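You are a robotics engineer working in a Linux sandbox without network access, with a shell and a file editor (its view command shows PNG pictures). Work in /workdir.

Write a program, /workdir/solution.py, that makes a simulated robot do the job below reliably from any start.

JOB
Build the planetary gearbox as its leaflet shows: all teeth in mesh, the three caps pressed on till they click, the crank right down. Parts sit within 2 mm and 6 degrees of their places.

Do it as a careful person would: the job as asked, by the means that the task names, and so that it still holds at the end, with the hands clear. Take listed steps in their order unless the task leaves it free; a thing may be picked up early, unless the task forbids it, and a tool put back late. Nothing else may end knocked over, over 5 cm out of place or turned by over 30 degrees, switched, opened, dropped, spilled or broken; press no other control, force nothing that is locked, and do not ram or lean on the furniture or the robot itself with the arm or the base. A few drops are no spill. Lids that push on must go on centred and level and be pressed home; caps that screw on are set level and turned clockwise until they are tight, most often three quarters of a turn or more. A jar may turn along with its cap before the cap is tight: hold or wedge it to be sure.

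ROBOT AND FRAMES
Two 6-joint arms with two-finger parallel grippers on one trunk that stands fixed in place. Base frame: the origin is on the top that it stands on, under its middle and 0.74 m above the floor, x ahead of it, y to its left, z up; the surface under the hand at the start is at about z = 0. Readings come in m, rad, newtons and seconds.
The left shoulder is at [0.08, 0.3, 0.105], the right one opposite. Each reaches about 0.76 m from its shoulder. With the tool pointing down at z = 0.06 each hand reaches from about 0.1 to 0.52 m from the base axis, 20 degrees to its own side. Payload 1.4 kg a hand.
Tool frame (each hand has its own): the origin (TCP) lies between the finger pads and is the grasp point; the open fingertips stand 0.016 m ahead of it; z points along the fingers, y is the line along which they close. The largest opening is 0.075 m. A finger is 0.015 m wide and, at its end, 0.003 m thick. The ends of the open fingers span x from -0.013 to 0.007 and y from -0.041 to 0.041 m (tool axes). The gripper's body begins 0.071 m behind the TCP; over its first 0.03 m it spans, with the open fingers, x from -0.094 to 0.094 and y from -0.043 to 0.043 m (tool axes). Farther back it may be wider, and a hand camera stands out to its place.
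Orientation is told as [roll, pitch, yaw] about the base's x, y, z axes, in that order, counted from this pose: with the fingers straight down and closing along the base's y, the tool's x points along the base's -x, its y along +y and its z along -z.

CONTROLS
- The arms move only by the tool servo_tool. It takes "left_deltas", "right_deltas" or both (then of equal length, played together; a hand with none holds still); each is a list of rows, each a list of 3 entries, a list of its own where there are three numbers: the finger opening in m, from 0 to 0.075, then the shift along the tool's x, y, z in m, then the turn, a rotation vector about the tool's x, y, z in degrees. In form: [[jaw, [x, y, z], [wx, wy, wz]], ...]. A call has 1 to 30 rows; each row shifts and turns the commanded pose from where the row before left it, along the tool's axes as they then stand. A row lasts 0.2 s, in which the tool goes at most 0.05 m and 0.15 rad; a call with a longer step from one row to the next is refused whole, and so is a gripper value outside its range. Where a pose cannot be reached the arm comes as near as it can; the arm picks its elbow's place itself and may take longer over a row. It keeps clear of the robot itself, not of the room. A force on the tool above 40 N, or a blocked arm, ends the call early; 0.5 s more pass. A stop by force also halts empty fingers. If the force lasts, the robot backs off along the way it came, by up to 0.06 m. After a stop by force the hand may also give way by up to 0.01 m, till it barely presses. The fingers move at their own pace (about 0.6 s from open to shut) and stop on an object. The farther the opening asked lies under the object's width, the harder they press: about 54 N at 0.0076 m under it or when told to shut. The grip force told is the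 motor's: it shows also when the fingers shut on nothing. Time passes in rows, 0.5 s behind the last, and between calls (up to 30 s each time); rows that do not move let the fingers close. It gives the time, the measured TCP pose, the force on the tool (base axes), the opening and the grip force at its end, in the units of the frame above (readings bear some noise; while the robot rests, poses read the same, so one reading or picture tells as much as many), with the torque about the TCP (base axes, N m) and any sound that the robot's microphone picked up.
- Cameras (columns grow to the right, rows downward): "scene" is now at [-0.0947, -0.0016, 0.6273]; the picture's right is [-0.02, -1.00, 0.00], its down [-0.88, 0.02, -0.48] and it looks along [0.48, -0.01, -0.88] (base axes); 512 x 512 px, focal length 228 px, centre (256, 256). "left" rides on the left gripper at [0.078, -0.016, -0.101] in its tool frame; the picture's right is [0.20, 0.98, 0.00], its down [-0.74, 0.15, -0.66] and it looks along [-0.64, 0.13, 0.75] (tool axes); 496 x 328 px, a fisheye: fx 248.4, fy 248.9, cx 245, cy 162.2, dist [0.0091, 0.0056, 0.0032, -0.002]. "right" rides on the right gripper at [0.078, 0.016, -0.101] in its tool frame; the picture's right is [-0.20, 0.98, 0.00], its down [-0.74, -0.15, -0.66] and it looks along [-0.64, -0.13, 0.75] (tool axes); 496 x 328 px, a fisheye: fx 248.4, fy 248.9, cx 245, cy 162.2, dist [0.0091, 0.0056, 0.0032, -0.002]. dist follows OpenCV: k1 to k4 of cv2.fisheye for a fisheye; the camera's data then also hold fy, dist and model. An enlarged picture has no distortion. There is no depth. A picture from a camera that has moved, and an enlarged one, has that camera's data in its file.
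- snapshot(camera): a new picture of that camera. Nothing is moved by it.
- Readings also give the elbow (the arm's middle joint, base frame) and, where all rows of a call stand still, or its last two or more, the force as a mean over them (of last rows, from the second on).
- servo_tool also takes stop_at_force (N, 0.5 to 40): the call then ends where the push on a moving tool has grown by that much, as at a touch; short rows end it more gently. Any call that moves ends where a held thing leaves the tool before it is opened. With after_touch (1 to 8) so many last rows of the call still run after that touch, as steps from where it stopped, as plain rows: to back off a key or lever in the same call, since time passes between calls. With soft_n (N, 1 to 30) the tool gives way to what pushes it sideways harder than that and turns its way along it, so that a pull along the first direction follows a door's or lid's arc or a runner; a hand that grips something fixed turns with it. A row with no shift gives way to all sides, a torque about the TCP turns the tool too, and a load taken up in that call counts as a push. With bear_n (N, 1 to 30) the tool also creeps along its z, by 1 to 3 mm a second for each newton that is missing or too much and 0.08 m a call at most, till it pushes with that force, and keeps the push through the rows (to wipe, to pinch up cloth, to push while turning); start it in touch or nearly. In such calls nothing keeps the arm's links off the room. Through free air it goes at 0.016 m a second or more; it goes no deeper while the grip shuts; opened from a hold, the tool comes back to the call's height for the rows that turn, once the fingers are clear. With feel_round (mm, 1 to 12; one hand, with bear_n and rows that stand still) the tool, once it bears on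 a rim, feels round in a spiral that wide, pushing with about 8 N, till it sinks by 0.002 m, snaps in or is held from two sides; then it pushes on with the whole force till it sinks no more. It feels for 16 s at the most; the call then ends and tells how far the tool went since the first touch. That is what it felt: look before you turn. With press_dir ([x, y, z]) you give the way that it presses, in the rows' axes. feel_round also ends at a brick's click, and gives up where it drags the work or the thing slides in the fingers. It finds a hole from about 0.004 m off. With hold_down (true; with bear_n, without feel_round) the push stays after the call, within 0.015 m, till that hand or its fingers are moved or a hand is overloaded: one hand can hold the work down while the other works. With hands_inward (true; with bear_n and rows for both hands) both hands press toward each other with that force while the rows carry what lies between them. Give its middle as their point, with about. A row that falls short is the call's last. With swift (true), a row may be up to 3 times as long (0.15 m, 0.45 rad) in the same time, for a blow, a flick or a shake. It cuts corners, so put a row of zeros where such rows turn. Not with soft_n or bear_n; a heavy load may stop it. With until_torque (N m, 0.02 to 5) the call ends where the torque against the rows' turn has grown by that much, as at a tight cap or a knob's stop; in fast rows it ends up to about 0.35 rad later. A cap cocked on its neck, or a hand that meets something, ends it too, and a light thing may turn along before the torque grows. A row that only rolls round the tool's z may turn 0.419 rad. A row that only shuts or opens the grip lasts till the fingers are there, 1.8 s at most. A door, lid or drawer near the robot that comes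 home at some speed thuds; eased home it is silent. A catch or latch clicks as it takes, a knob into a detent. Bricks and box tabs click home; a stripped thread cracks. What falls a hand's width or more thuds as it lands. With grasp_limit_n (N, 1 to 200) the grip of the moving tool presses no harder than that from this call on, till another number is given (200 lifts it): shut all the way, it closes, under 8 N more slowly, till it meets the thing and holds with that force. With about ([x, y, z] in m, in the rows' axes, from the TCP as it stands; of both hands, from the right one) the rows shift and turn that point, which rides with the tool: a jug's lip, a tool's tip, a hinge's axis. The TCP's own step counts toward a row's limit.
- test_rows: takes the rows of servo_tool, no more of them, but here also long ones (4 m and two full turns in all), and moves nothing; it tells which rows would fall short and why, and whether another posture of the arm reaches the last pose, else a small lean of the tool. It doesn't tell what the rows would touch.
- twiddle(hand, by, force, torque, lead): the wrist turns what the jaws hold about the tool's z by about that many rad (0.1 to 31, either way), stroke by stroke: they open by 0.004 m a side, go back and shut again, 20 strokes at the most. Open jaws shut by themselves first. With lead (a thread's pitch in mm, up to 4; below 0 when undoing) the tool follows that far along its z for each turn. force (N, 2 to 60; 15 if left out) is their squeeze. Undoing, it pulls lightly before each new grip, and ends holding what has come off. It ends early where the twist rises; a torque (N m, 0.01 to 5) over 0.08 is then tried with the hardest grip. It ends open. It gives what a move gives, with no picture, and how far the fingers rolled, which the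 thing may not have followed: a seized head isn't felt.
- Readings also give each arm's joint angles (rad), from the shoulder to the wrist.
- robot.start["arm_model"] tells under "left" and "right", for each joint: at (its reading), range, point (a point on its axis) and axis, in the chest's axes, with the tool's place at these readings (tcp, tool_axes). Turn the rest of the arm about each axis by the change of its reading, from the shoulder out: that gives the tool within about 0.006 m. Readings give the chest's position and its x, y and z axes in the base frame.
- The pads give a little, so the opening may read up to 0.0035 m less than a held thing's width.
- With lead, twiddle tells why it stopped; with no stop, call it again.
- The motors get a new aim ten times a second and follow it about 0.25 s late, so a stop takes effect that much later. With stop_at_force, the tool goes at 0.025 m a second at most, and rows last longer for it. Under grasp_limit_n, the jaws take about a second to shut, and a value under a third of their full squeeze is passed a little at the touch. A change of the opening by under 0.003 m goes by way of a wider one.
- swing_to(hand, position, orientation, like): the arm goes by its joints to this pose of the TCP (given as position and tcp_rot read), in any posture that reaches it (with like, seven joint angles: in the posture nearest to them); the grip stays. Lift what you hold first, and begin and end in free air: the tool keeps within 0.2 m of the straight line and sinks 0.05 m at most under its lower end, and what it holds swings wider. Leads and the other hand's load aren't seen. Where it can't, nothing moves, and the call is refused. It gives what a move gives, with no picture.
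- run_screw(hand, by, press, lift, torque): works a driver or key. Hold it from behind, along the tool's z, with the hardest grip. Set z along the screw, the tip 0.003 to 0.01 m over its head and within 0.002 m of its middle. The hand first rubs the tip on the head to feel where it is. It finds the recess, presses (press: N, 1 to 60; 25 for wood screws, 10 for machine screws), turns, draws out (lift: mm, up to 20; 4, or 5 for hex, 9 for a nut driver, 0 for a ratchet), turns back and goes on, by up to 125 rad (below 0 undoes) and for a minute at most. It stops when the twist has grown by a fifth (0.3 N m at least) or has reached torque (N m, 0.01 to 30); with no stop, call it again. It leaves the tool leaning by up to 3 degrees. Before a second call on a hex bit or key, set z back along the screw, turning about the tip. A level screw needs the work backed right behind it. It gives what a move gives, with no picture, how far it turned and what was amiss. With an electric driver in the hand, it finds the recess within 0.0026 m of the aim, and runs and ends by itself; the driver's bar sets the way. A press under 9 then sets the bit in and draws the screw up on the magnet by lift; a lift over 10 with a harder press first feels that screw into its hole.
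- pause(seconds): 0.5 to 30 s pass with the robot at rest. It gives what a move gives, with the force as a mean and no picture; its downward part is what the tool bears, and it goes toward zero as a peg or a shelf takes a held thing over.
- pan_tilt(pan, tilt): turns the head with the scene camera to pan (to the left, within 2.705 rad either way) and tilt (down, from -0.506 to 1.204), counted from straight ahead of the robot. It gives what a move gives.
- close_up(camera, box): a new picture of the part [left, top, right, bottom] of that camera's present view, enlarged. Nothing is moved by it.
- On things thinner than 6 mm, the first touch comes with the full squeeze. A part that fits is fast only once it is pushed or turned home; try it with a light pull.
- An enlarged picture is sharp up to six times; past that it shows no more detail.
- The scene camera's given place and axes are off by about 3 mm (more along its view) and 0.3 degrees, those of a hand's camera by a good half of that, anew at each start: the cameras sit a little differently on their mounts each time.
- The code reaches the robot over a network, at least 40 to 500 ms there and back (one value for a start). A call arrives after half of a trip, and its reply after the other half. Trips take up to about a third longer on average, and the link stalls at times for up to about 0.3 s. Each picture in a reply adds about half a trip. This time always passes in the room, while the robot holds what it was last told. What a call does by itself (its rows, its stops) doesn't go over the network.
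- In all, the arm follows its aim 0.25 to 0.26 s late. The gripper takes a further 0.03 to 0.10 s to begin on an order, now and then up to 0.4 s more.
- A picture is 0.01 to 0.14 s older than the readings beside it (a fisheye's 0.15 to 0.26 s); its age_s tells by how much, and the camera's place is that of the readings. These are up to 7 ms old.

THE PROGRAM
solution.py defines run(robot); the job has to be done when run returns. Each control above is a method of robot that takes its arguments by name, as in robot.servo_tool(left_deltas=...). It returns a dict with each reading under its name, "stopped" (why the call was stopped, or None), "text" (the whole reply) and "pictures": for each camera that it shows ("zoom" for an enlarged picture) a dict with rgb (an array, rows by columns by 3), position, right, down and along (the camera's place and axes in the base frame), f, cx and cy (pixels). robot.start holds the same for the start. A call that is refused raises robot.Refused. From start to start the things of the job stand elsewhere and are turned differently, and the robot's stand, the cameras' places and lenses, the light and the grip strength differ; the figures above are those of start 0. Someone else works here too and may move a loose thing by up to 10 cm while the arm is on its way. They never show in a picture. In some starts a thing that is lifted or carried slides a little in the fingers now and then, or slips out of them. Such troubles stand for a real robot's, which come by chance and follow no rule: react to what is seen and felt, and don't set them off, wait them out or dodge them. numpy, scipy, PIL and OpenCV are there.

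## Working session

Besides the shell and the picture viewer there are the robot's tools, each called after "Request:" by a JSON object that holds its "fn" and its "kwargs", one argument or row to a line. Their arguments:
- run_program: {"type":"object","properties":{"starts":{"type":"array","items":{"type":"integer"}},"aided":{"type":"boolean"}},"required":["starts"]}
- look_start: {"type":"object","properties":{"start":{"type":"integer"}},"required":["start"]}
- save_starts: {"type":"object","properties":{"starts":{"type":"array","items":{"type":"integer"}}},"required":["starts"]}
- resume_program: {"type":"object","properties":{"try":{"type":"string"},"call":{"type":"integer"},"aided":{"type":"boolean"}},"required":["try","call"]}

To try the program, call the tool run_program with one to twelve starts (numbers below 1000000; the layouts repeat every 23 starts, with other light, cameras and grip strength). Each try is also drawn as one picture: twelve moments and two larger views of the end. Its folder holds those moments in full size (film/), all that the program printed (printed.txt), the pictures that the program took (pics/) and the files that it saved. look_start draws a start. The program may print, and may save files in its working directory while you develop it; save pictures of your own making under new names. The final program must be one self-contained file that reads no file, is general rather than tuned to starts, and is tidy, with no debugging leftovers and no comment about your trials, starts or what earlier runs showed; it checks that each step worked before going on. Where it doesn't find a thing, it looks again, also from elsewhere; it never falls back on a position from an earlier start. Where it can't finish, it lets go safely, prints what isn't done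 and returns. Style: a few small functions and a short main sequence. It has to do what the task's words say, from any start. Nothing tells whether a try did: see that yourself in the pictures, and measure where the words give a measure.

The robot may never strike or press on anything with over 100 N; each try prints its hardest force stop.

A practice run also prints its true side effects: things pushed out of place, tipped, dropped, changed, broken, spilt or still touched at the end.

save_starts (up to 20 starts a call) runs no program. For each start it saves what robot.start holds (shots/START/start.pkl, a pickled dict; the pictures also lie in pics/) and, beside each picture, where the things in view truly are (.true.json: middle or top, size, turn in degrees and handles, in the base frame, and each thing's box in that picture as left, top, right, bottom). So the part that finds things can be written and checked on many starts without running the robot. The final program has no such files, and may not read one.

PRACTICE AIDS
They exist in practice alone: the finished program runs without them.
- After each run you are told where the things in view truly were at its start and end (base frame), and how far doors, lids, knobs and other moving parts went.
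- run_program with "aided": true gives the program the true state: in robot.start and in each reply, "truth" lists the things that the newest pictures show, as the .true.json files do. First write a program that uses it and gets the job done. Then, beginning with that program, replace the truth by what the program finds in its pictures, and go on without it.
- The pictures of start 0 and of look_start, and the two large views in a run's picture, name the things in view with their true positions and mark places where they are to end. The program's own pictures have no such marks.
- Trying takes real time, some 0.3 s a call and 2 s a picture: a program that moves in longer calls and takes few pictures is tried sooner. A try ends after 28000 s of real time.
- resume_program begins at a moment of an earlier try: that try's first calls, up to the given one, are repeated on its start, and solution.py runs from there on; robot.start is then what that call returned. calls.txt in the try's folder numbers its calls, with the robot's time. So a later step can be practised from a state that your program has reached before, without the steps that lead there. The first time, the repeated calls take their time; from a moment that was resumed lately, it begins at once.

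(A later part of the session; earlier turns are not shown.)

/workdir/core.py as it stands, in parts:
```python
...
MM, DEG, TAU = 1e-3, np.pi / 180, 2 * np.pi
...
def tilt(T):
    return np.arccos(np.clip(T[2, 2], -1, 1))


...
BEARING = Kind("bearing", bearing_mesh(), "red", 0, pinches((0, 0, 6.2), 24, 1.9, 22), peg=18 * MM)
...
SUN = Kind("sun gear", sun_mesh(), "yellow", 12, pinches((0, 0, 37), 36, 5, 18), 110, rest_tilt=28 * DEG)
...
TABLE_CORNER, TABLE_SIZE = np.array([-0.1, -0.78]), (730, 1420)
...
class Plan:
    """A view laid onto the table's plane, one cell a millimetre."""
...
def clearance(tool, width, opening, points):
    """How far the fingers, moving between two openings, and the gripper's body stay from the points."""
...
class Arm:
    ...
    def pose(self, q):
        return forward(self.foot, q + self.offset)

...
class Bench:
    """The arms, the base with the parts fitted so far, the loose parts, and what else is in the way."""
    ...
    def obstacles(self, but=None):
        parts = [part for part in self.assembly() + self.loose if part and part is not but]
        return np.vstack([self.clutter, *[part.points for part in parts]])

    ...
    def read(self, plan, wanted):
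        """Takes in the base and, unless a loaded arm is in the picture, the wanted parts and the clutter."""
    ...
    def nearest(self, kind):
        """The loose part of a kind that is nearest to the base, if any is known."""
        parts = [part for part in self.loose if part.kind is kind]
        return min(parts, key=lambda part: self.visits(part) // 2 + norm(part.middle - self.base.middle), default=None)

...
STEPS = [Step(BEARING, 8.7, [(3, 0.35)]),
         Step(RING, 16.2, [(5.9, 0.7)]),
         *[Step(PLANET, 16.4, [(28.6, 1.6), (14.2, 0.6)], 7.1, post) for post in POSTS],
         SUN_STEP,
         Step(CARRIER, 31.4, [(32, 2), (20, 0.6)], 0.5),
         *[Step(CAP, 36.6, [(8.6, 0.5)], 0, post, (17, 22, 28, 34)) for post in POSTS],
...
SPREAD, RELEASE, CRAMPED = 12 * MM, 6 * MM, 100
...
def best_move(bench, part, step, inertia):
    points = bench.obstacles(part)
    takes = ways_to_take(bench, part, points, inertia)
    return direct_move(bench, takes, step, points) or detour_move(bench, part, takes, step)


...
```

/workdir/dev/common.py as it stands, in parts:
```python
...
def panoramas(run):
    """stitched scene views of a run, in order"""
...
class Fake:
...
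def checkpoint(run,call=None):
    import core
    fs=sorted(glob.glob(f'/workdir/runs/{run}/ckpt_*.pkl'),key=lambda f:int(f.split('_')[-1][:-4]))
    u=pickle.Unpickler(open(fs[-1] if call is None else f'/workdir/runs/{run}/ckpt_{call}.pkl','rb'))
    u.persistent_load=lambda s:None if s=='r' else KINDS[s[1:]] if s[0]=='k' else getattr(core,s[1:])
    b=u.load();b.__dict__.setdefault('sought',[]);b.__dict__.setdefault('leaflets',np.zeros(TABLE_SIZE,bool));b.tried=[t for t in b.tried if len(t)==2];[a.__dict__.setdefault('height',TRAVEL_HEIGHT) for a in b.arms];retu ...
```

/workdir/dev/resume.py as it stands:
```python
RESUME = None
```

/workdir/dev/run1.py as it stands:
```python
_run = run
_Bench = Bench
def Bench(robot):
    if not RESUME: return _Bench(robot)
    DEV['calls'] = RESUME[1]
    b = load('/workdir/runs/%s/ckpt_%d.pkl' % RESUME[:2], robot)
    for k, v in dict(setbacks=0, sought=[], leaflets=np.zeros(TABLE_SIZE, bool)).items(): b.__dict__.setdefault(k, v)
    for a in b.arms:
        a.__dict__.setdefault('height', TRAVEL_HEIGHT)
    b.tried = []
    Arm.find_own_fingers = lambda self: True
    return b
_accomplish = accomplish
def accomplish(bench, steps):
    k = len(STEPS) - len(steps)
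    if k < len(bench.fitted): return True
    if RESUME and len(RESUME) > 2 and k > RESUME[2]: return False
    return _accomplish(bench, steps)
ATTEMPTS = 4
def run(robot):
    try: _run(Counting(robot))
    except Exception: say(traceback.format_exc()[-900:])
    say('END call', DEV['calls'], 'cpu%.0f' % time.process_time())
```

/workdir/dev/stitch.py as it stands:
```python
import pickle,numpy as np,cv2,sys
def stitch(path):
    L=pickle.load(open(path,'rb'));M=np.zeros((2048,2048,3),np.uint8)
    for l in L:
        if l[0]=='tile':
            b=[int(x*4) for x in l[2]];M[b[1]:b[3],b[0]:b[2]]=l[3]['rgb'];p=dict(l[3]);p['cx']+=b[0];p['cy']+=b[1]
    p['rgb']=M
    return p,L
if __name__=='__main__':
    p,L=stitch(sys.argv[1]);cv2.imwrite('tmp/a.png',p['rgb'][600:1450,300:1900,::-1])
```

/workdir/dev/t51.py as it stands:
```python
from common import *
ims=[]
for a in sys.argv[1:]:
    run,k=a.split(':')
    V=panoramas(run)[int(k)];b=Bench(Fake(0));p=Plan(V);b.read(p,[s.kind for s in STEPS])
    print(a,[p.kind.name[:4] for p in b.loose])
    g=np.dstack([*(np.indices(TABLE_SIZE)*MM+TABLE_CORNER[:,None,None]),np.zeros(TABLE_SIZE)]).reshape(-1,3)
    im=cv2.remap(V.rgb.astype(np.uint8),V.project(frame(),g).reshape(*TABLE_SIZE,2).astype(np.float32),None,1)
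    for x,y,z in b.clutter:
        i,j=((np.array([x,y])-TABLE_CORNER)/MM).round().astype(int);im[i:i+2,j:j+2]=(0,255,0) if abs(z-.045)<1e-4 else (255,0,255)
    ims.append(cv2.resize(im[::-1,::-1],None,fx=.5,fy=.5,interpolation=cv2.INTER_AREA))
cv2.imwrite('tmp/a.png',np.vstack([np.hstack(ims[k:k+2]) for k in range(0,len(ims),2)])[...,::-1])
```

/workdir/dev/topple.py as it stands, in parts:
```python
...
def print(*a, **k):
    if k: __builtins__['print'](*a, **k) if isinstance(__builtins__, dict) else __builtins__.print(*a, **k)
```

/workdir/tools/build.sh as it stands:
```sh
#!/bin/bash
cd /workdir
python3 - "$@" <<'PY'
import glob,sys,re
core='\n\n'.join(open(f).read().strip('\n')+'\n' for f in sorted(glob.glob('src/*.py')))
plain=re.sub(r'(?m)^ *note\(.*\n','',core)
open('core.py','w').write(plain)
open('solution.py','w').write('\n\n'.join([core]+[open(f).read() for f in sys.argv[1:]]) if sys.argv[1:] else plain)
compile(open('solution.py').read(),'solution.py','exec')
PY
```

```bash
cd /workdir && export OMP_NUM_THREADS=1 OPENBLAS_NUM_THREADS=1; python3 dev/t51.py 044_start12:0 044_start12:1 044_start19:0 044_start19:1; cat > dev/t52.py <<'E'
from common import *
# plan for the lying sun of layout 12 with the new map
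b=checkpoint('042_start12',317);b.leaflets=np.ones(TABLE_SIZE,bool)
sun=b.nearest(SUN)
V=panoramas('044_start12')[0];c=Bench(Fake(0));c.read(Plan(V),[s.kind for s in STEPS]);b.clutter,b.vacant=c.clutter,c.vacant
print('bearing',best_move(c,c.nearest(BEARING),STEPS[0],1).cost)
for k in range(8):
    t=time.time();m=best_move(b,sun,STEPS[5],1);T=sun.pose@m.grasp.pose
    print(k,'cost %.1f'%m.cost,m.arm.side,'z',T[:3,2],'x',T[:3,0],'goal',m.goal[:3,3],'tilt %.0f'%(tilt(m.goal)/DEG),np.array(clearance(T,m.grasp.width,m.grasp.width+SPREAD,b.obstacles(sun)))*1e3,'%.1fs'%(time.time()-t))
    b.tried.append((m.arm,T))
E
python3 dev/t52.py
```

```text
044_start12:0 ['bear', 'ring', 'plan', 'plan', 'plan', 'sun ', 'carr', 'cap', 'cap', 'cap', 'cran']
044_start12:1 ['bear', 'ring', 'plan', 'plan', 'plan', 'carr', 'cap', 'cap', 'cap', 'cran']
044_start19:0 ['bear', 'ring', 'plan', 'plan', 'plan', 'sun ', 'carr', 'cap', 'cap', 'cap', 'cran']
044_start19:1 ['bear', 'ring', 'plan', 'plan', 'plan', 'sun ', 'carr', 'cap', 'cap', 'cap', 'cran']
bearing 1.6927267702232642
0 cost 5.0 right z [-0.09  0.02 -1.  ] x [-0.22  0.97  0.04] goal [ 0.29 -0.23  0.02] tilt 107 [39.12 43.14] 2.6s
1 cost 8.9 right z [ 0.25 -0.   -0.97] x [-0.11  0.99 -0.03] goal [ 0.29 -0.23  0.02] tilt 107 [36.04 25.69] 2.9s
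2 cost 11.3 right z [-0.14 -0.35 -0.93] x [-0.33  0.9  -0.29] goal [ 0.29 -0.23  0.02] tilt 107 [52.44 14.92] 2.6s
3 cost 13.4 right z [-0.09  0.02 -1.  ] x [-0.22  0.97  0.04] goal [ 0.29 -0.24  0.02] tilt 107 [39.12 43.14] 2.6s
4 cost 17.8 right z [ 0.25 -0.   -0.97] x [-0.11  0.99 -0.03] goal [ 0.29 -0.23  0.02] tilt 107 [36.04 25.69] 2.8s
5 cost 20.5 right z [-0.14 -0.35 -0.93] x [-0.33  0.9  -0.29] goal [ 0.29 -0.23  0.02] tilt 107 [52.44 14.92] 2.7s
6 cost 45.9 right z [ 0.15 -0.36 -0.92] x [-0.13  0.92 -0.38] goal [ 0.29 -0.23  0.02] tilt 107 [37.47  8.76] 2.6s
7 cost 58.4 right z [ 0.15 -0.36 -0.92] x [-0.13  0.92 -0.38] goal [ 0.29 -0.23  0.02] tilt 107 [37.47  8.76] 2.5s
```

View /workdir/tmp/a.png

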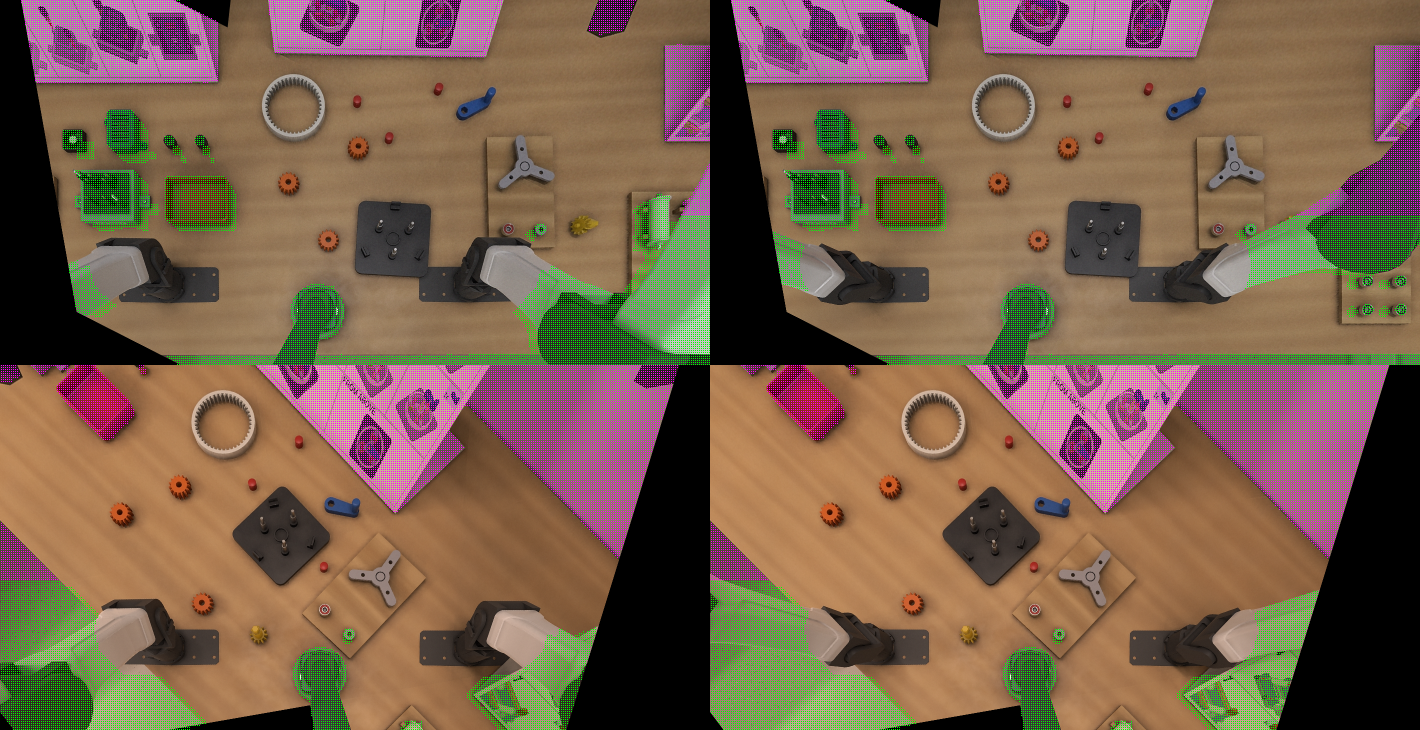

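```bash
cd /workdir && sed -i 's/^ATTEMPTS = 4/ATTEMPTS = 8/' dev/run1.py && sed -i 's/leaflets=np.zeros/leaflets=np.ones/' dev/run1.py && tools/build.sh dev/log.py dev/resume.py dev/run1.py
```

```text
(no output)
```

Request:
{"fn": "run_program", "kwargs": {
  "starts": [12,35,36,37,38,39,40,41,42,43,44,45],
  "aided": true
}}

```text
start 12: the program ran to its end; ended at 957 s after 721 calls; force stops 0; side effects: none; picture: runs/045_start12/film.png
truly, at the start (base frame, m): gearbox base middle [0.148, -0.147, 0.023], turned 87.0 degrees; ring gear middle [0.408, 0.049, 0.007], turned 152.0 degrees; planet gear middle [0.328, -0.079, 0.007], turned -110.0 degrees; planet gear middle [0.145, -0.02, 0.007], turned -61.0 degrees; planet gear middle [0.258, 0.059, 0.007], turned 107.0 degrees; sun gear middle [0.173, -0.523, 0.014], turned 144.0 degrees; three-armed carrier middle [0.294, -0.396, 0.022], turned -81.0 degrees; crank middle [0.41, -0.308, 0.017], turned -66.0 degrees; post cap middle [0.349, -0.14, 0.007], turned -110.0 degrees; post cap middle [0.445, -0.238, 0.007], turned -106.0 degrees; post cap middle [0.421, -0.077, 0.007], turned 71.0 degrees; thumb nut middle [0.33, 0.285, 0.015], turned -90.0 degrees; thumb nut middle [0.33, 0.225, 0.015], turned -90.0 degrees; slatted cowl middle [0.36, 0.385, 0.01], turned -90.0 degrees; printhead leaflet middle [0.559, 0.41, 0.133], turned -90.0 degrees; reject tray middle [0.22, 0.235, 0.013], turned -90.0 degrees
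truly, at the end (base frame, m): gearbox base middle [0.149, -0.147, 0.023], turned 87.0 degrees; ring gear middle [0.149, -0.147, 0.024], turned -142.0 degrees; planet gear middle [0.163, -0.177, 0.024], turned -138.0 degrees; planet gear middle [0.115, -0.145, 0.024], turned -92.0 degrees; planet gear middle [0.167, -0.119, 0.024], turned 101.0 degrees; sun gear middle [0.149, -0.147, 0.037], turned -1.0 degrees; three-armed carrier middle [0.156, -0.136, 0.034], turned -33.0 degrees; crank middle [0.161, -0.128, 0.067], turned 57.0 degrees; post cap middle [0.115, -0.145, 0.043], turned -132.0 degrees; post cap middle [0.164, -0.177, 0.043], turned 83.0 degrees; thumb nut middle [0.33, 0.285, 0.015], turned -90.0 degrees; thumb nut middle [0.33, 0.225, 0.015], turned -90.0 degrees; printhead leaflet middle [0.559, 0.41, 0.133], turned -90.0 degrees; slatted cowl middle [0.36, 0.385, 0.01], turned -90.0 degrees; gearbox parts board middle [0.239, -0.399, 0.012], turned -89.0 degrees; reject tray middle [0.22, 0.235, 0.013], turned -90.0 degrees
The gearbox is built.

start 35: the program ran to its end; ended at 996 s after 816 calls; force stops 0; side effects: none; picture: runs/045_start35/film.png
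truly, at the start (base frame, m): gearbox base middle [0.148, -0.147, 0.023], turned 87.0 degrees; ring gear middle [0.408, 0.049, 0.007], turned 152.0 degrees; planet gear middle [0.328, -0.079, 0.007], turned -110.0 degrees; planet gear middle [0.145, -0.02, 0.007], turned -61.0 degrees; planet gear middle [0.258, 0.059, 0.007], turned 107.0 degrees; sun gear middle [0.173, -0.523, 0.014], turned 144.0 degrees; three-armed carrier middle [0.294, -0.396, 0.022], turned -81.0 degrees; crank middle [0.41, -0.308, 0.017], turned -66.0 degrees; post cap middle [0.349, -0.14, 0.007], turned -110.0 degrees; post cap middle [0.445, -0.238, 0.007], turned -106.0 degrees; post cap middle [0.421, -0.077, 0.007], turned 71.0 degrees; thumb nut middle [0.33, 0.285, 0.015], turned -90.0 degrees; thumb nut middle [0.33, 0.225, 0.015], turned -90.0 degrees; slatted cowl middle [0.36, 0.385, 0.01], turned -90.0 degrees; printhead leaflet middle [0.559, 0.41, 0.133], turned -90.0 degrees; reject tray middle [0.22, 0.235, 0.013], turned -90.0 degrees
truly, at the end (base frame, m): gearbox base middle [0.148, -0.147, 0.023], turned 87.0 degrees; ring gear middle [0.149, -0.147, 0.024], turned -132.0 degrees; planet gear middle [0.167, -0.119, 0.024], turned -89.0 degrees; planet gear middle [0.114, -0.145, 0.024], turned -89.0 degrees; planet gear middle [0.163, -0.177, 0.024], turned 82.0 degrees; sun gear middle [0.147, -0.148, 0.037], turned -4.0 degrees; three-armed carrier middle [0.155, -0.136, 0.034], turned -33.0 degrees; crank middle [0.16, -0.129, 0.067], turned 56.0 degrees; post cap middle [0.114, -0.145, 0.043], turned -137.0 degrees; post cap middle [0.163, -0.178, 0.043], turned 88.0 degrees; thumb nut middle [0.33, 0.285, 0.015], turned -90.0 degrees; thumb nut middle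 [0.33, 0.225, 0.015], turned -90.0 degrees; printhead leaflet middle [0.559, 0.41, 0.133], turned -90.0 degrees; slatted cowl middle [0.36, 0.385, 0.01], turned -90.0 degrees; gearbox parts board middle [0.24, -0.399, 0.012], turned -89.0 degrees; reject tray middle [0.22, 0.235, 0.013], turned -90.0 degrees
Fitting the planet gear: the planet gear is not where it was.
The gearbox is built.

start 36: the program ran to its end; ended at 1037 s after 816 calls; force stops 0; side effects: none; picture: runs/045_start36/film.png
truly, at the start (base frame, m): gearbox base middle [0.297, 0.07, 0.023], turned -93.0 degrees; red-sealed bearing middle [0.273, -0.161, 0.022], turned -88.0 degrees; ring gear middle [0.405, 0.264, 0.007], turned -161.0 degrees; planet gear middle [0.166, 0.032, 0.007], turned 65.0 degrees; planet gear middle [0.273, 0.218, 0.007], turned 75.0 degrees; planet gear middle [0.157, 0.212, 0.007], turned 4.0 degrees; sun gear middle [0.17, -0.196, 0.027], turned 72.0 degrees; three-armed carrier middle [0.407, -0.189, 0.022], turned -80.0 degrees; crank middle [0.443, -0.061, 0.017], turned -45.0 degrees; post cap middle [0.405, 0.107, 0.007], turned 39.0 degrees; post cap middle [0.413, 0.05, 0.007], turned -70.0 degrees; post cap middle [0.455, 0.014, 0.007], turned 100.0 degrees; gearbox parts board middle [0.352, -0.192, 0.012], turned -88.0 degrees; thumb nut middle [0.33, 0.425, 0.015], turned -90.0 degrees; thumb nut middle [0.33, 0.485, 0.015], turned -90.0 degrees; reject tray middle [0.22, 0.435, 0.013], turned -90.0 degrees
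truly, at the end (base frame, m): gearbox base middle [0.297, 0.071, 0.023], turned -94.0 degrees; red-sealed bearing middle [0.297, 0.07, 0.013], turned -94.0 degrees; ring gear middle [0.297, 0.071, 0.024], turned 141.0 degrees; planet gear middle [0.331, 0.069, 0.024], turned 91.0 degrees; planet gear middle [0.282, 0.101, 0.024], turned 42.0 degrees; planet gear middle [0.278, 0.043, 0.024], turned -53.0 degrees; sun gear middle [0.297, 0.07, 0.037], turned 177.0 degrees; three-armed carrier middle [0.31, 0.07, 0.034], turned -94.0 degrees; crank middle [0.32, 0.069, 0.067], turned -3.0 degrees; post cap middle [0.282, 0.101, 0.043], turned 55.0 degrees; post cap middle [0.331, 0.069, 0.043], turned -6.0 degrees; post cap middle [0.278, 0.043, 0.043], turned 145.0 degrees; thumb nut middle [0.33, 0.425, 0.015], turned -90.0 degrees; gearbox parts board middle [0.352, -0.191, 0.012], turned -89.0 degrees
Fitting the planet gear: the planet gear is not where it was.
The gearbox is built.

start 37: the program ran to its end; ended at 1200 s after 828 calls; force stops 0; side effects: none; picture: runs/045_start37/film.png
truly, at the start (base frame, m): gearbox base middle [0.207, -0.11, 0.023], turned 84.0 degrees; red-sealed bearing middle [0.184, -0.263, 0.022], turned -90.0 degrees; ring gear middle [0.388, 0.168, 0.007], turned -84.0 degrees; planet gear middle [0.156, 0.042, 0.007], turned -148.0 degrees; planet gear middle [0.079, 0.046, 0.007], turned -170.0 degrees; planet gear middle [0.15, 0.218, 0.007], turned -10.0 degrees; sun gear middle [0.212, -0.379, 0.027], turned -40.0 degrees; three-armed carrier middle [0.317, -0.294, 0.022], turned -82.0 degrees; crank middle [0.336, -0.162, 0.017], turned -46.0 degrees; post cap middle [0.457, 0.016,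 0.007], turned 65.0 degrees; post cap middle [0.407, 0.068, 0.007], turned -93.0 degrees; post cap middle [0.404, -0.08, 0.007], turned -80.0 degrees; thumb nut middle [0.33, 0.325, 0.015], turned -90.0 degrees; thumb nut middle [0.33, 0.385, 0.015], turned -90.0 degrees; gearbox parts board middle [0.262, -0.297, 0.012], turned -90.0 degrees; reject tray middle [0.22, 0.335, 0.013], turned -90.0 degrees
truly, at the end (base frame, m): gearbox base middle [0.206, -0.11, 0.023], turned 84.0 degrees; ring gear middle [0.206, -0.111, 0.024], turned -146.0 degrees; planet gear middle [0.172, -0.107, 0.024], turned -169.0 degrees; planet gear middle [0.219, -0.142, 0.024], turned -119.0 degrees; planet gear middle [0.226, -0.083, 0.024], turned -121.0 degrees; sun gear middle [0.206, -0.11, 0.037], turned 60.0 degrees; three-armed carrier middle [0.213, -0.1, 0.034], turned -36.0 degrees; crank middle [0.22, -0.091, 0.067], turned 54.0 degrees; post cap middle [0.226, -0.083, 0.043], turned 45.0 degrees; post cap middle [0.22, -0.141, 0.043], turned -120.0 degrees; post cap middle [0.172, -0.107, 0.043], turned -97.0 degrees; thumb nut middle [0.33, 0.325, 0.015], turned -90.0 degrees; gearbox parts board middle [0.262, -0.297, 0.012], turned -90.0 degrees; thumb nut middle [0.33, 0.385, 0.015], turned -90.0 degrees; reject tray middle [0.22, 0.335, 0.013], turned -90.0 degrees
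The gearbox is built.

start 38: the program ran to its end; ended at 915 s after 702 calls; force stops 0; side effects: none; picture: runs/045_start38/film.png
truly, at the start (base frame, m): gearbox base middle [0.236, -0.211, 0.023], turned -91.0 degrees; red-sealed bearing middle [0.197, -0.383, 0.022], turned -116.0 degrees; ring gear middle [0.373, 0.042, 0.007], turned -4.0 degrees; planet gear middle [0.097, -0.147, 0.007], turned 5.0 degrees; planet gear middle [0.137, -0.053, 0.007], turned 81.0 degrees; planet gear middle [0.202, 0.07, 0.007], turned 40.0 degrees; sun gear middle [0.191, -0.473, 0.037], turned -156.0 degrees; three-armed carrier middle [0.302, -0.47, 0.022], turned -108.0 degrees; crank middle [0.405, -0.217, 0.017], turned -73.0 degrees; post cap middle [0.453, -0.071, 0.007], turned -66.0 degrees; post cap middle [0.35, -0.259, 0.007], turned 3.0 degrees; printhead leaflet middle [0.509, 0.36, 0.133], turned -90.0 degrees; slatted cowl middle [0.31, 0.335, 0.01], turned -90.0 degrees; gearbox leaflet middle [0.544, -0.329, 0.133], turned -91.0 degrees; thumb nut middle [0.28, 0.235, 0.015], turned -90.0 degrees; thumb nut middle [0.28, 0.175, 0.015], turned -90.0 degrees
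truly, at the end (base frame, m): gearbox base middle [0.235, -0.212, 0.023], turned -91.0 degrees; ring gear middle [0.236, -0.212, 0.024], turned 0.0 degrees; planet gear middle [0.269, -0.212, 0.024], turned -24.0 degrees; planet gear middle [0.218, -0.182, 0.024], turned 48.0 degrees; planet gear middle [0.218, -0.241, 0.024], turned -46.0 degrees; sun gear middle [0.235, -0.212, 0.037], turned -60.0 degrees; three-armed carrier middle [0.248, -0.212, 0.034], turned -91.0 degrees; crank middle [0.223, -0.231, 0.067], turned -120.0 degrees; post cap middle [0.218, -0.241, 0.043], turned 113.0 degrees; post cap middle [0.219, -0.182, 0.043], turned -24.0 degrees; post cap middle [0.269, -0.212, 0.043], turned 36.0 degrees; printhead leaflet middle [0.509, 0.36, 0.133], turned -90.0 degrees; gearbox leaflet middle [0.544, -0.329, 0.133], turned -91.0 degrees; slatted cowl middle [0.31, 0.335, 0.01], turned -90.0 degrees; thumb nut middle [0.28, 0.235, 0.015], turned -90.0 degrees; thumb nut middle [0.28, 0.175, 0.015], turned -90.0 degrees
The gearbox is built.

start 39: the program ran to its end; ended at 567 s after 357 calls; force stops 0; side effects: none; picture: runs/045_start39/film.png
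truly, at the start (base frame, m): gearbox base middle [0.104, -0.139, 0.023], turned -82.0 degrees; ring gear middle [0.386, 0.095, 0.007], turned 4.0 degrees; planet gear middle [0.267, -0.054, 0.007], turned 48.0 degrees; planet gear middle [0.252, 0.034, 0.007], turned -146.0 degrees; planet gear middle [0.176, 0.001, 0.007], turned -62.0 degrees; sun gear middle [0.137, -0.446, 0.027], turned 157.0 degrees; three-armed carrier middle [0.309, -0.373, 0.022], turned -67.0 degrees; crank middle [0.366, -0.241, 0.017], turned -47.0 degrees; post cap middle [0.395, -0.063, 0.007], turned -168.0 degrees; post cap middle [0.294, -0.124, 0.007], turned 142.0 degrees; post cap middle [0.334, -0.182, 0.007], turned -90.0 degrees; thumb nut middle [0.33, 0.285, 0.015], turned -90.0 degrees; thumb nut middle [0.33, 0.225, 0.015], turned -90.0 degrees; slatted cowl middle [0.36, 0.385, 0.01], turned -90.0 degrees; printhead leaflet middle [0.559, 0.41, 0.133], turned -90.0 degrees; gearbox parts board middle [0.257, -0.389, 0.012], turned -75.0 degrees
truly, at the end (base frame, m): gearbox base middle [0.104, -0.139, 0.023], turned -82.0 degrees; red-sealed bearing middle [0.104, -0.139, 0.013], turned 127.0 degrees; ring gear middle [0.353, 0.079, 0.007], turned 37.0 degrees; planet gear middle [0.267, -0.054, 0.007], turned 48.0 degrees; planet gear middle [0.252, 0.034, 0.007], turned -146.0 degrees; planet gear middle [0.176, 0.001, 0.007], turned -62.0 degrees; sun gear middle [0.137, -0.446, 0.027], turned 157.0 degrees; three-armed carrier middle [0.31, -0.373, 0.022], turned -67.0 degrees; crank middle [0.366, -0.241, 0.017], turned -47.0 degrees; post cap middle [0.395, -0.063, 0.007], turned -168.0 degrees; post cap middle [0.294, -0.124, 0.007], turned 142.0 degrees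; post cap middle [0.334, -0.182, 0.007], turned -90.0 degrees; thumb nut middle [0.33, 0.285, 0.015], turned -90.0 degrees; thumb nut middle [0.33, 0.225, 0.015], turned -90.0 degrees; printhead leaflet middle [0.559, 0.41, 0.133], turned -90.0 degrees; slatted cowl middle [0.36, 0.385, 0.01], turned -90.0 degrees
Fitting the ring gear: the ring gear is not where it was.
Fitting the ring gear: the ring gear is not where it was.
Fitting the ring gear: the ring gear has swung in the fingers.
Fitting the ring gear: the ring gear is not where it was.
Fitting the ring gear: the ring gear is not where it was.
Fitting the ring gear: the ring gear is not where it was.
Not fitted: ring gear, planet gear, planet gear, planet gear, sun gear, carrier, cap, cap, cap, crank

start 40: the program ran to its end; ended at 871 s after 737 calls; force stops 0; side effects: none; picture: runs/045_start40/film.png
truly, at the start (base frame, m): gearbox base middle [0.183, 0.032, 0.023], turned -179.0 degrees; red-sealed bearing middle [0.276, -0.144, 0.022], turned -95.0 degrees; ring gear middle [0.361, 0.269, 0.007], turned 77.0 degrees; planet gear middle [0.222, 0.153, 0.007], turned 157.0 degrees; planet gear middle [0.083, 0.172, 0.007], turned -107.0 degrees; planet gear middle [0.224, 0.266, 0.007], turned 47.0 degrees; sun gear middle [0.126, -0.142, 0.027], turned 61.0 degrees; three-armed carrier middle [0.405, -0.188, 0.022], turned -87.0 degrees; crank middle [0.379, 0.053, 0.017], turned 73.0 degrees; post cap middle [0.479, 0.157, 0.007], turned -162.0 degrees; post cap middle [0.43, 0.142, 0.007], turned -126.0 degrees; post cap middle [0.459, 0.104, 0.007], turned -165.0 degrees; gearbox parts board middle [0.351, -0.185, 0.012], turned -95.0 degrees; thumb nut middle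 [0.33, 0.425, 0.015], turned -90.0 degrees; thumb nut middle [0.33, 0.485, 0.015], turned -90.0 degrees; reject tray middle [0.22, 0.435, 0.013], turned -90.0 degrees
truly, at the end (base frame, m): gearbox base middle [0.185, 0.033, 0.023], turned 180.0 degrees; ring gear middle [0.186, 0.033, 0.024], turned 47.0 degrees; planet gear middle [0.186, -0.001, 0.024], turned 126.0 degrees; planet gear middle [0.215, 0.05, 0.024], turned -114.0 degrees; planet gear middle [0.156, 0.05, 0.024], turned -41.0 degrees; sun gear middle [0.186, 0.033, 0.037], turned 90.0 degrees; three-armed carrier middle [0.197, 0.04, 0.034], turned -60.0 degrees; crank middle [0.166, 0.044, 0.067], turned 150.0 degrees; post cap middle [0.156, 0.05, 0.043], turned 174.0 degrees; post cap middle [0.185, -0.001, 0.043], turned -129.0 degrees; post cap middle [0.215, 0.05, 0.043], turned -153.0 degrees; thumb nut middle [0.33, 0.425, 0.015], turned -90.0 degrees; thumb nut middle [0.33, 0.485, 0.015], turned -90.0 degrees
Fitting the planet gear: the left arm stopped: stopped in row 15 (left hand): the held thing left the tool; the commanded pose is now the measured one.
The gearbox is built.

start 41: the program ran to its end; ended at 810 s after 719 calls; force stops 0; side effects: none; picture: runs/045_start41/film.png
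truly, at the start (base frame, m): gearbox base middle [0.224, -0.223, 0.023], turned 62.0 degrees; red-sealed bearing middle [0.247, -0.428, 0.022], turned -83.0 degrees; ring gear middle [0.35, 0.037, 0.007], turned -93.0 degrees; planet gear middle [0.231, -0.025, 0.007], turned -57.0 degrees; planet gear middle [0.137, -0.028, 0.007], turned 81.0 degrees; planet gear middle [0.183, 0.064, 0.007], turned -4.0 degrees; sun gear middle [0.132, -0.441, 0.027], turned -75.0 degrees; three-armed carrier middle [0.383, -0.444, 0.022], turned -75.0 degrees; crank middle [0.405, -0.324, 0.017], turned -178.0 degrees; post cap middle [0.388, -0.186, 0.007], turned -130.0 degrees; post cap middle [0.357, -0.124, 0.007], turned -145.0 degrees; post cap middle [0.404, -0.137, 0.007], turned -159.0 degrees; slatted cowl middle [0.36, 0.335, 0.01], turned -90.0 degrees; thumb nut middle [0.33, 0.235, 0.015], turned -90.0 degrees; thumb nut middle [0.33, 0.175, 0.015], turned -90.0 degrees; printhead leaflet middle [0.559, 0.36, 0.133], turned -90.0 degrees
truly, at the end (base frame, m): gearbox base middle [0.223, -0.222, 0.023], turned 61.0 degrees; ring gear middle [0.223, -0.221, 0.024], turned -133.0 degrees; planet gear middle [0.193, -0.206, 0.024], turned -94.0 degrees; planet gear middle [0.224, -0.256, 0.024], turned 5.0 degrees; planet gear middle [0.252, -0.204, 0.024], turned -42.0 degrees; sun gear middle [0.223, -0.222, 0.037], turned 33.0 degrees; three-armed carrier middle [0.234, -0.215, 0.034], turned -59.0 degrees; crank middle [0.203, -0.211, 0.067], turned 151.0 degrees; post cap middle [0.224, -0.255, 0.043], turned -158.0 degrees; post cap middle [0.252, -0.204, 0.043], turned 158.0 degrees; printhead leaflet middle [0.559, 0.36, 0.133], turned -90.0 degrees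; thumb nut middle [0.33, 0.235, 0.015], turned -90.0 degrees; slatted cowl middle [0.36, 0.335, 0.01], turned -90.0 degrees; gearbox leaflet middle [0.606, -0.246, 0.133], turned -84.0 degrees; thumb nut middle [0.33, 0.175, 0.015], turned -90.0 degrees; gearbox parts board middle [0.329, -0.453, 0.012], turned -83.0 degrees
Fitting the crank: the crank is not where it was.
The gearbox is built.

start 42: the program ran to its end; ended at 1033 s after 784 calls; force stops 0; side effects: none; picture: runs/045_start42/film.png
truly, at the start (base frame, m): gearbox base middle [0.278, 0.076, 0.023], turned -136.0 degrees; red-sealed bearing middle [0.127, -0.009, 0.022], turned -133.0 degrees; ring gear middle [0.495, 0.189, 0.007], turned -7.0 degrees; planet gear middle [0.143, 0.23, 0.007], turned 9.0 degrees; planet gear middle [0.372, 0.275, 0.007], turned -91.0 degrees; planet gear middle [0.318, 0.389, 0.007], turned -58.0 degrees; sun gear middle [0.081, 0.119, 0.027], turned -30.0 degrees; three-armed carrier middle [0.202, -0.124, 0.022], turned -125.0 degrees; crank middle [0.335, -0.043, 0.017], turned -105.0 degrees; post cap middle [0.379, 0.133, 0.007], turned 66.0 degrees; post cap middle [0.463, 0.042, 0.007], turned -100.0 degrees; post cap middle [0.217, -0.008, 0.007], turned -122.0 degrees; reject tray middle [0.534, 0.435, 0.013], turned -135.0 degrees; thumb nut middle [0.605, 0.35, 0.015], turned -135.0 degrees; gearbox parts board middle [0.161, -0.088, 0.012], turned -133.0 degrees; thumb nut middle [0.647, 0.392, 0.015], turned -135.0 degrees
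truly, at the end (base frame, m): gearbox base middle [0.278, 0.076, 0.023], turned -136.0 degrees; ring gear middle [0.278, 0.076, 0.024], turned -63.0 degrees; planet gear middle [0.301, 0.052, 0.024], turned 26.0 degrees; planet gear middle [0.287, 0.108, 0.024], turned -118.0 degrees; planet gear middle [0.245, 0.068, 0.024], turned -118.0 degrees; sun gear middle [0.278, 0.076, 0.037], turned -46.0 degrees; three-armed carrier middle [0.287, 0.067, 0.034], turned -136.0 degrees; crank middle [0.335, -0.043, 0.017], turned -105.0 degrees; post cap middle [0.287, 0.108, 0.043], turned 6.0 degrees; post cap middle [0.245, 0.068, 0.043], turned -57.0 degrees
Fitting the planet gear: the left arm stopped: stopped in row 21 (left hand): the held thing left the tool; the commanded pose is now the measured one.
Fitting the cap: the cap is not where it was.
Fitting the cap: the cap is gone.
Fitting the cap: no way to take the cap.
Fitting the cap: no way to take the cap.
Fitting the cap: no way to take the cap.
Fitting the cap: no way to take the cap.
Fitting the cap: no way to take the cap.
Fitting the cap: no way to take the cap.
Not fitted: cap, crank

start 43: the program ran to its end; ended at 829 s after 705 calls; force stops 0; side effects: none; picture: runs/045_start43/film.png
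truly, at the start (base frame, m): gearbox base middle [0.23, -0.2, 0.023], turned 6.0 degrees; red-sealed bearing middle [0.223, -0.33, 0.022], turned -91.0 degrees; ring gear middle [0.312, 0.074, 0.007], turned -78.0 degrees; planet gear middle [0.161, -0.074, 0.007], turned -138.0 degrees; planet gear middle [0.256, -0.073, 0.007], turned -111.0 degrees; planet gear middle [0.085, -0.033, 0.007], turned -74.0 degrees; sun gear middle [0.277, -0.475, 0.027], turned 102.0 degrees; three-armed carrier middle [0.356, -0.364, 0.022], turned -83.0 degrees; crank middle [0.452, -0.376, 0.017], turned -107.0 degrees; post cap middle [0.378, -0.072, 0.007], turned -75.0 degrees; post cap middle [0.354, -0.216, 0.007], turned 45.0 degrees; post cap middle [0.378, -0.258, 0.007], turned -72.0 degrees; thumb nut middle [0.33, 0.285, 0.015], turned -90.0 degrees; thumb nut middle [0.33, 0.225, 0.015], turned -90.0 degrees; slatted cowl middle [0.36, 0.385, 0.01], turned -90.0 degrees; gearbox parts board middle [0.301, -0.365, 0.012], turned -91.0 degrees
truly, at the end (base frame, m): gearbox base middle [0.23, -0.201, 0.023], turned 7.0 degrees; ring gear middle [0.23, -0.201, 0.024], turned -77.0 degrees; planet gear middle [0.202, -0.221, 0.024], turned -147.0 degrees; planet gear middle [0.226, -0.167, 0.024], turned -99.0 degrees; planet gear middle [0.261, -0.214, 0.024], turned -4.0 degrees; sun gear middle [0.23, -0.201, 0.037], turned 161.0 degrees; three-armed carrier middle [0.228, -0.188, 0.034], turned 7.0 degrees; crank middle [0.252, -0.21, 0.067], turned -22.0 degrees; post cap middle [0.225, -0.167, 0.043], turned 65.0 degrees; post cap middle [0.203, -0.221, 0.043], turned 24.0 degrees; gearbox parts board middle [0.301, -0.365, 0.012], turned -91.0 degrees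; thumb nut middle [0.33, 0.285, 0.015], turned -90.0 degrees; gearbox leaflet middle [0.598, -0.25, 0.133], turned -88.0 degrees; thumb nut middle [0.33, 0.225, 0.015], turned -90.0 degrees
The gearbox is built.

start 44: the program ran to its end; ended at 926 s after 709 calls; force stops 0; side effects: none; picture: runs/045_start44/film.png
truly, at the start (base frame, m): gearbox base middle [0.248, -0.177, 0.023], turned -84.0 degrees; red-sealed bearing middle [0.277, -0.361, 0.022], turned -89.0 degrees; ring gear middle [0.395, 0.079, 0.007], turned 142.0 degrees; planet gear middle [0.258, -0.048, 0.007], turned 57.0 degrees; planet gear middle [0.18, -0.023, 0.007], turned -104.0 degrees; planet gear middle [0.178, 0.058, 0.007], turned 84.0 degrees; sun gear middle [0.319, -0.445, 0.037], turned 97.0 degrees; three-armed carrier middle [0.41, -0.391, 0.022], turned -81.0 degrees; crank middle [0.379, -0.273, 0.017], turned -59.0 degrees; post cap middle [0.362, -0.06, 0.007], turned -140.0 degrees; post cap middle [0.431, -0.116, 0.007], turned 161.0 degrees; post cap middle [0.372, -0.135, 0.007], turned -54.0 degrees; thumb nut middle [0.33, 0.285, 0.015], turned -90.0 degrees; thumb nut middle [0.33, 0.225, 0.015], turned -90.0 degrees; slatted cowl middle [0.36, 0.385, 0.01], turned -90.0 degrees; gearbox parts board middle [0.355, -0.394, 0.012], turned -89.0 degrees
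truly, at the end (base frame, m): gearbox base middle [0.248, -0.177, 0.023], turned -84.0 degrees; ring gear middle [0.248, -0.177, 0.024], turned 75.0 degrees; planet gear middle [0.282, -0.174, 0.024], turned 9.0 degrees; planet gear middle [0.228, -0.15, 0.024], turned -136.0 degrees; planet gear middle [0.234, -0.208, 0.024], turned 33.0 degrees; sun gear middle [0.248, -0.177, 0.037], turned -177.0 degrees; three-armed carrier middle [0.261, -0.176, 0.034], turned -84.0 degrees; crank middle [0.271, -0.175, 0.067], turned 6.0 degrees; post cap middle [0.229, -0.15, 0.043], turned -118.0 degrees; post cap middle [0.234, -0.208, 0.043], turned 77.0 degrees; thumb nut middle [0.33, 0.285, 0.015], turned -90.0 degrees; gearbox parts board middle [0.355, -0.394, 0.012], turned -89.0 degrees; thumb nut middle [0.33, 0.225, 0.015], turned -90.0 degrees; printhead leaflet middle [0.559, 0.41, 0.133], turned -90.0 degrees; slatted cowl middle [0.36, 0.385, 0.01], turned -90.0 degrees; reject tray middle [0.22, 0.235, 0.013], turned -90.0 degrees
The gearbox is built.

start 45: the program ran to its end; ended at 756 s after 711 calls; force stops 0; side effects: none; picture: runs/045_start45/film.png
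truly, at the start (base frame, m): gearbox base middle [0.31, -0.235, 0.023], turned -95.0 degrees; red-sealed bearing middle [0.287, -0.395, 0.022], turned -103.0 degrees; ring gear middle [0.375, -0.001, 0.007], turned -98.0 degrees; planet gear middle [0.167, -0.156, 0.007], turned 158.0 degrees; planet gear middle [0.084, -0.142, 0.007], turned 24.0 degrees; planet gear middle [0.215, 0.024, 0.007], turned -104.0 degrees; sun gear middle [0.171, -0.465, 0.027], turned 77.0 degrees; three-armed carrier middle [0.41, -0.455, 0.022], turned -95.0 degrees; crank middle [0.44, -0.28, 0.017], turned 2.0 degrees; post cap middle [0.466, -0.134, 0.007], turned -73.0 degrees; post cap middle [0.422, -0.113, 0.007], turned -14.0 degrees; post cap middle [0.478, -0.325, 0.007], turned 75.0 degrees; slatted cowl middle [0.36, 0.335, 0.01], turned -90.0 degrees; thumb nut middle [0.33, 0.235, 0.015], turned -90.0 degrees; thumb nut middle [0.33, 0.175, 0.015], turned -90.0 degrees; printhead leaflet middle [0.559, 0.36, 0.133], turned -90.0 degrees
truly, at the end (base frame, m): gearbox base middle [0.31, -0.236, 0.023], turned -96.0 degrees; ring gear middle [0.31, -0.236, 0.024], turned -124.0 degrees; planet gear middle [0.344, -0.239, 0.024], turned 118.0 degrees; planet gear middle [0.296, -0.205, 0.024], turned -28.0 degrees; planet gear middle [0.29, -0.263, 0.024], turned -169.0 degrees; sun gear middle [0.31, -0.235, 0.037], turned 173.0 degrees; three-armed carrier middle [0.323, -0.237, 0.034], turned -96.0 degrees; crank middle [0.333, -0.238, 0.067], turned -5.0 degrees; post cap middle [0.296, -0.205, 0.043], turned -144.0 degrees; post cap middle [0.29, -0.263, 0.043], turned 142.0 degrees; thumb nut middle [0.33, 0.235, 0.015], turned -90.0 degrees; printhead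 leaflet middle [0.559, 0.36, 0.133], turned -90.0 degrees; gearbox parts board middle [0.356, -0.445, 0.012], turned -103.0 degrees; slatted cowl middle [0.36, 0.335, 0.01], turned -90.0 degrees; gearbox leaflet middle [0.62, -0.236, 0.133], turned -86.0 degrees; thumb nut middle [0.33, 0.175, 0.015], turned -90.0 degrees
The gearbox is built.
```

```bash
cd /workdir; export OMP_NUM_THREADS=1 OPENBLAS_NUM_THREADS=1; sed -n '/^1 ring/,$p' runs/045_start39/dev.txt | cut -c1-150 | grep -v survey | head -70; sed -n '/^9 cap/,$p' runs/045_start42/dev.txt | cut -c1-170 | head -20
```

```text
1 ring gear call 66 t100 cpu22
   find #17 ring gear ['381.9 91.9 1.0 t1 s0.68']
  take left 388.1 96.0 0.0 tilt 0 lean 0 off 0.0 0.3 -0.2 0.2 0.5 0.2 foot 6.0 1.9 0.6
   reach #18 [0.6 -0.9 -14.4 | -0.2 0.5 0.0] F -0.3 0.2 0.4 g22.9 s 0.66 0.80
   reach #19 [0.1 -0.6 0.2 | -0.2 0.0 -0.1] F 0.0 0.0 1.2 g22.9 s 0.66 0.80
   base #23 1.0 0.8 5.9 -0.8 0.5 -1.9 s0.54
   aim #25 [1.1 -1.7 23.2 | -8.7 -3.0 -1.1] F 1.8 -3.4 3.6 g11.4 s 0.63 0.51
TROUBLE the ring gear is not where it was #26 call 104 track<track<see_part<see_both<take_aim<thread<deliver
1 ring gear call 116 t176 cpu32
   base #30 -0.2 0.7 0.7 -0.4 0.3 -2.6 s0.63
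   aim #32 [3.5 -0.2 25.9 | -5.9 -1.9 -0.9] F 1.1 2.8 2.5 g10.6 s 0.66 0.59
TROUBLE the ring gear is not where it was #33 call 137 track<track<see_part<see_both<take_aim<thread<deliver
1 ring gear call 149 t220 cpu40
1 ring gear call 161 t250 cpu49
   find #35 ring gear ['362.3 60.4 -4.7 t1 s0.73']
  take left 362.3 60.4 -4.7 tilt 1 lean 0 off -0.3 1.3 -1.0 0.8 1.4 0.7 foot 4.3 0.6 0.3
   reach #36 [-2.5 3.0 -13.8 | 0.2 -0.1 -0.3] F 0.0 0.8 1.6 g22.9 s 0.66 0.59
   reach #37 [0.5 0.3 -15.4 | -0.2 0.0 0.1] F -0.5 0.0 -0.8 g22.9 s 0.67 0.59
   reach #38 [0.6 0.2 -1.0 | -0.1 -0.0 0.0] F 0.8 0.2 0.6 g22.9 s 0.65 0.59
   base #42 0.3 -0.1 0.1 0.1 -0.0 -2.2 s0.53
   aim #44 [0.3 -0.7 27.3 | -4.8 -0.2 -0.2] F 0.9 2.3 5.2 g10.5 s 0.67 0.57
TROUBLE the ring gear has swung in the fingers #45 call 199 see_part<see_both<take_aim<thread<deliver
1 ring gear call 213 t319 cpu59
   base #49 -0.6 -0.7 -0.3 -0.2 0.4 -2.1 s0.56
   aim #51 [5.6 -0.5 25.1 | -6.7 -0.9 0.3] F 0.7 3.7 2.4 g10.5 s 0.64 0.61
TROUBLE the ring gear is not where it was #52 call 236 track<track<see_part<see_both<take_aim<thread<deliver
1 ring gear call 250 t381 cpu68
1 ring gear call 264 t420 cpu75
   find #54 ring gear ['361.6 20.0 -3.6 t1 s0.79']
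  take left 361.6 20.0 -3.6 tilt 1 lean 0 off -0.4 1.3 -1.0 0.9 1.6 1.2 foot 4.5 0.7 0.8
   reach #55 [-0.3 1.9 -14.4 | 0.1 0.2 -0.0] F -2.7 1.1 -0.5 g23.1 s 0.67 0.61
   reach #56 [-1.3 1.4 0.1 | 0.1 -0.1 -0.2] F 0.6 0.1 0.1 g23.1 s 0.68 0.61
   reach #57 [-0.7 -0.5 -1.1 | -0.0 -0.0 -0.0] F -0.1 0.3 -0.9 g23.1 s 0.68 0.61
   reach #58 [-1.4 -0.6 0.1 | 0.0 -0.2 -0.0] F 0.7 -1.1 -0.2 g23.1 s 0.65 0.61
   reach #59 [1.1 -0.3 1.2 | -0.1 0.3 -0.0] F 0.8 -0.3 -0.1 g23.1 s 0.69 0.61
   base #63 0.7 -0.7 0.6 0.2 -0.2 -1.7 s0.56
   aim #65 [1.8 -2.7 27.2 | -5.2 0.7 -0.4] F 1.6 0.4 4.9 g10.6 s 0.68 0.53
   aim #67 [1.1 -2.9 23.9 | -8.0 1.7 -0.6] F 2.4 4.5 5.2 g11.5 s 0.66 0.52
   aim #69 [2.3 -4.4 20.4 | -11.7 0.9 -0.4] F 0.6 2.9 4.5 g12.9 s 0.62 0.56
TROUBLE the ring gear is not where it was #70 call 324 track<track<see_part<see_both<take_aim<thread<deliver
1 ring gear call 338 t513 cpu88
TROUBLE the ring gear is not where it was #71 call 341 track<track<see_part<deliver
END call 357 cpu98
9 cap call 612 t783 cpu73
   find #198 cap ['463.3 42.5 -0.7 t1 s0.81']
  take left 463.3 42.5 -0.7 tilt 1 lean 20 off -0.4 -0.2 -0.5 -1.6 0.5 2.6 foot -10.4 5.0 -2.0
   reach #199 [-5.5 1.9 -9.5 | -0.5 -1.7 0.1] F -1.1 1.3 -0.8 g28.2 s 0.55 0.78
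   reach #200 [-4.6 0.5 -11.4 | 0.2 -0.4 -0.1] F -1.8 1.3 0.2 g28.2 s 0.54 0.78
   reach #201 [-0.6 -0.2 -1.1 | 0.2 0.9 -0.1] F -0.4 0.4 0.4 g28.2 s 0.56 0.78
   reach #202 [0.6 -0.4 0.2 | -0.0 0.3 -0.0] F -0.7 0.0 -0.5 g28.2 s 0.53 0.78
   base #205 1.6 -1.8 0.6 -0.5 -0.1 -0.0 s0.65
   aim #207 [-1.3 2.5 10.5 | 0.2 -0.0 -0.3] F -0.4 -0.3 0.4 g14.8 s 0.77 0.63
   aim #209 [-0.4 0.8 5.0 | 0.4 -0.1 0.2] F -1.2 -0.1 0.8 g14.8 s 0.75 0.64
   aim #211 [-0.4 -1.9 6.3 | -0.2 -0.1 0.2] F -0.5 0.2 -0.5 g14.8 s 0.69 0.64
   aim #213 [-0.9 -2.7 7.4 | -0.2 0.0 0.4] F -0.5 1.0 -0.5 g14.8 s 0.73 0.64
   aim #215 [-0.4 0.9 5.2 | -0.2 -0.1 -0.0] F 1.1 -2.3 0.1 g14.8 s 0.74 0.64
   aim #217 [-0.7 -2.2 6.2 | -0.9 -0.3 0.1] F -0.4 1.7 0.0 g14.8 s 0.70 0.64
   aim #219 [-1.2 -2.3 6.7 | -0.8 -0.3 0.1] F 1.0 0.3 -0.3 g14.8 s 0.72 0.64
   dip #223 [-0.8 0.6 -3.2 | 1.7 -0.7 0.3] F -1.1 0.2 0.3 g14.8 s 0.74 0.65
   lower #225 [-1.1 0.6 1.9 | 0.3 -0.4 -0.1] F 0.6 -1.6 3.1 g14.8 s 0.65 0.61
   call 701 t907 {'heard': 'snap'}
   bear #225 [0.0 0.0 0.0 | 0.0 0.0 0.0] F 0.3 0.4 13.8 g14.8 s 0.65 0.61
   sits #227 [-2.2 1.4 2.2 | 0.7 0.9 5.5] F 0.3 0.0 0.2 g75.0 s 0.71 0.67
```

```bash
cd /workdir && export OMP_NUM_THREADS=1 OPENBLAS_NUM_THREADS=1; sed -n '/^9 cap/,$p' runs/045_start42/dev.txt | cut -c1-170 | sed -n 21,40p; cat tools/show.py; python3 tools/show.py 3 0.8 045_start39:23,24,25,26 045_start42:226,227
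```

```text
9 cap call 709 t915 cpu90
   find #228 cap ['241.9 71.0 36.8 t0 s0.98', '287.6 48.9 38.8 t54 s0.61']
   find #229 cap ['243.2 71.3 34.7 t1 s0.89', '283.1 109.9 38.1 t2 s0.80', '298.5 53.6 36.0 t3 s0.77']
TROUBLE the cap is gone #229 call 714 spot<go_to
  survey call 725 ['base 274 77 t0', 'cap 256 72 t0', 'cran 334 -43 t1']
9 cap call 725 t934 cpu96
TROUBLE no way to take the cap #229 call 725 detour_move<best_move<go_to
  survey call 734 ['base 274 77 t0', 'cap 256 72 t0', 'cran 334 -43 t1']
9 cap call 734 t934 cpu99
TROUBLE no way to take the cap #229 call 734 detour_move<best_move<go_to
  survey call 747 ['base 274 77 t0', 'cap 256 72 t0', 'cran 334 -43 t1']
9 cap call 747 t965 cpu102
TROUBLE no way to take the cap #229 call 747 detour_move<best_move<go_to
  survey call 756 ['base 274 77 t0', 'cap 256 72 t0', 'cran 334 -43 t1']
9 cap call 756 t965 cpu104
TROUBLE no way to take the cap #229 call 756 detour_move<best_move<go_to
  survey call 765 ['base 274 77 t0', 'cap 256 72 t0', 'cran 334 -43 t1']
9 cap call 765 t965 cpu107
TROUBLE no way to take the cap #229 call 765 detour_move<best_move<go_to
  survey call 780 ['base 274 77 t0', 'cap 256 72 t0', 'cran 334 -43 t1']
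import sys;sys.path.insert(0,'/workdir/dev')
from common import *
# show.py cols scale run:n,n,... ...
ims=[]
for a in sys.argv[3:]:
    run,ns=a.split(':');L=looks(run)
    for n in ns.split(','):
        raw=n.endswith('r');l=L[int(n.rstrip('r'))];V=views_of(l)
        if l['kind'].startswith('find'):items,S=[(KINDS[l['kind'][5:]].mesh,T) for T in l['found']],[]
        else:
            S=screens_of(l);items=[(KINDS[l['kind']].mesh,l['guess'] if l['pose'] is None else l['pose']),S[0]];S=S[1:]
        im=overlay(V[0],[] if raw else items,float(sys.argv[2]),S,0.7);cv2.putText(im,'%s #%s'%(run,n),(4,14),0,.45,(255,255,0));ims.append(im)
save('/workdir/tmp/a.png',ims,int(sys.argv[1]))
```

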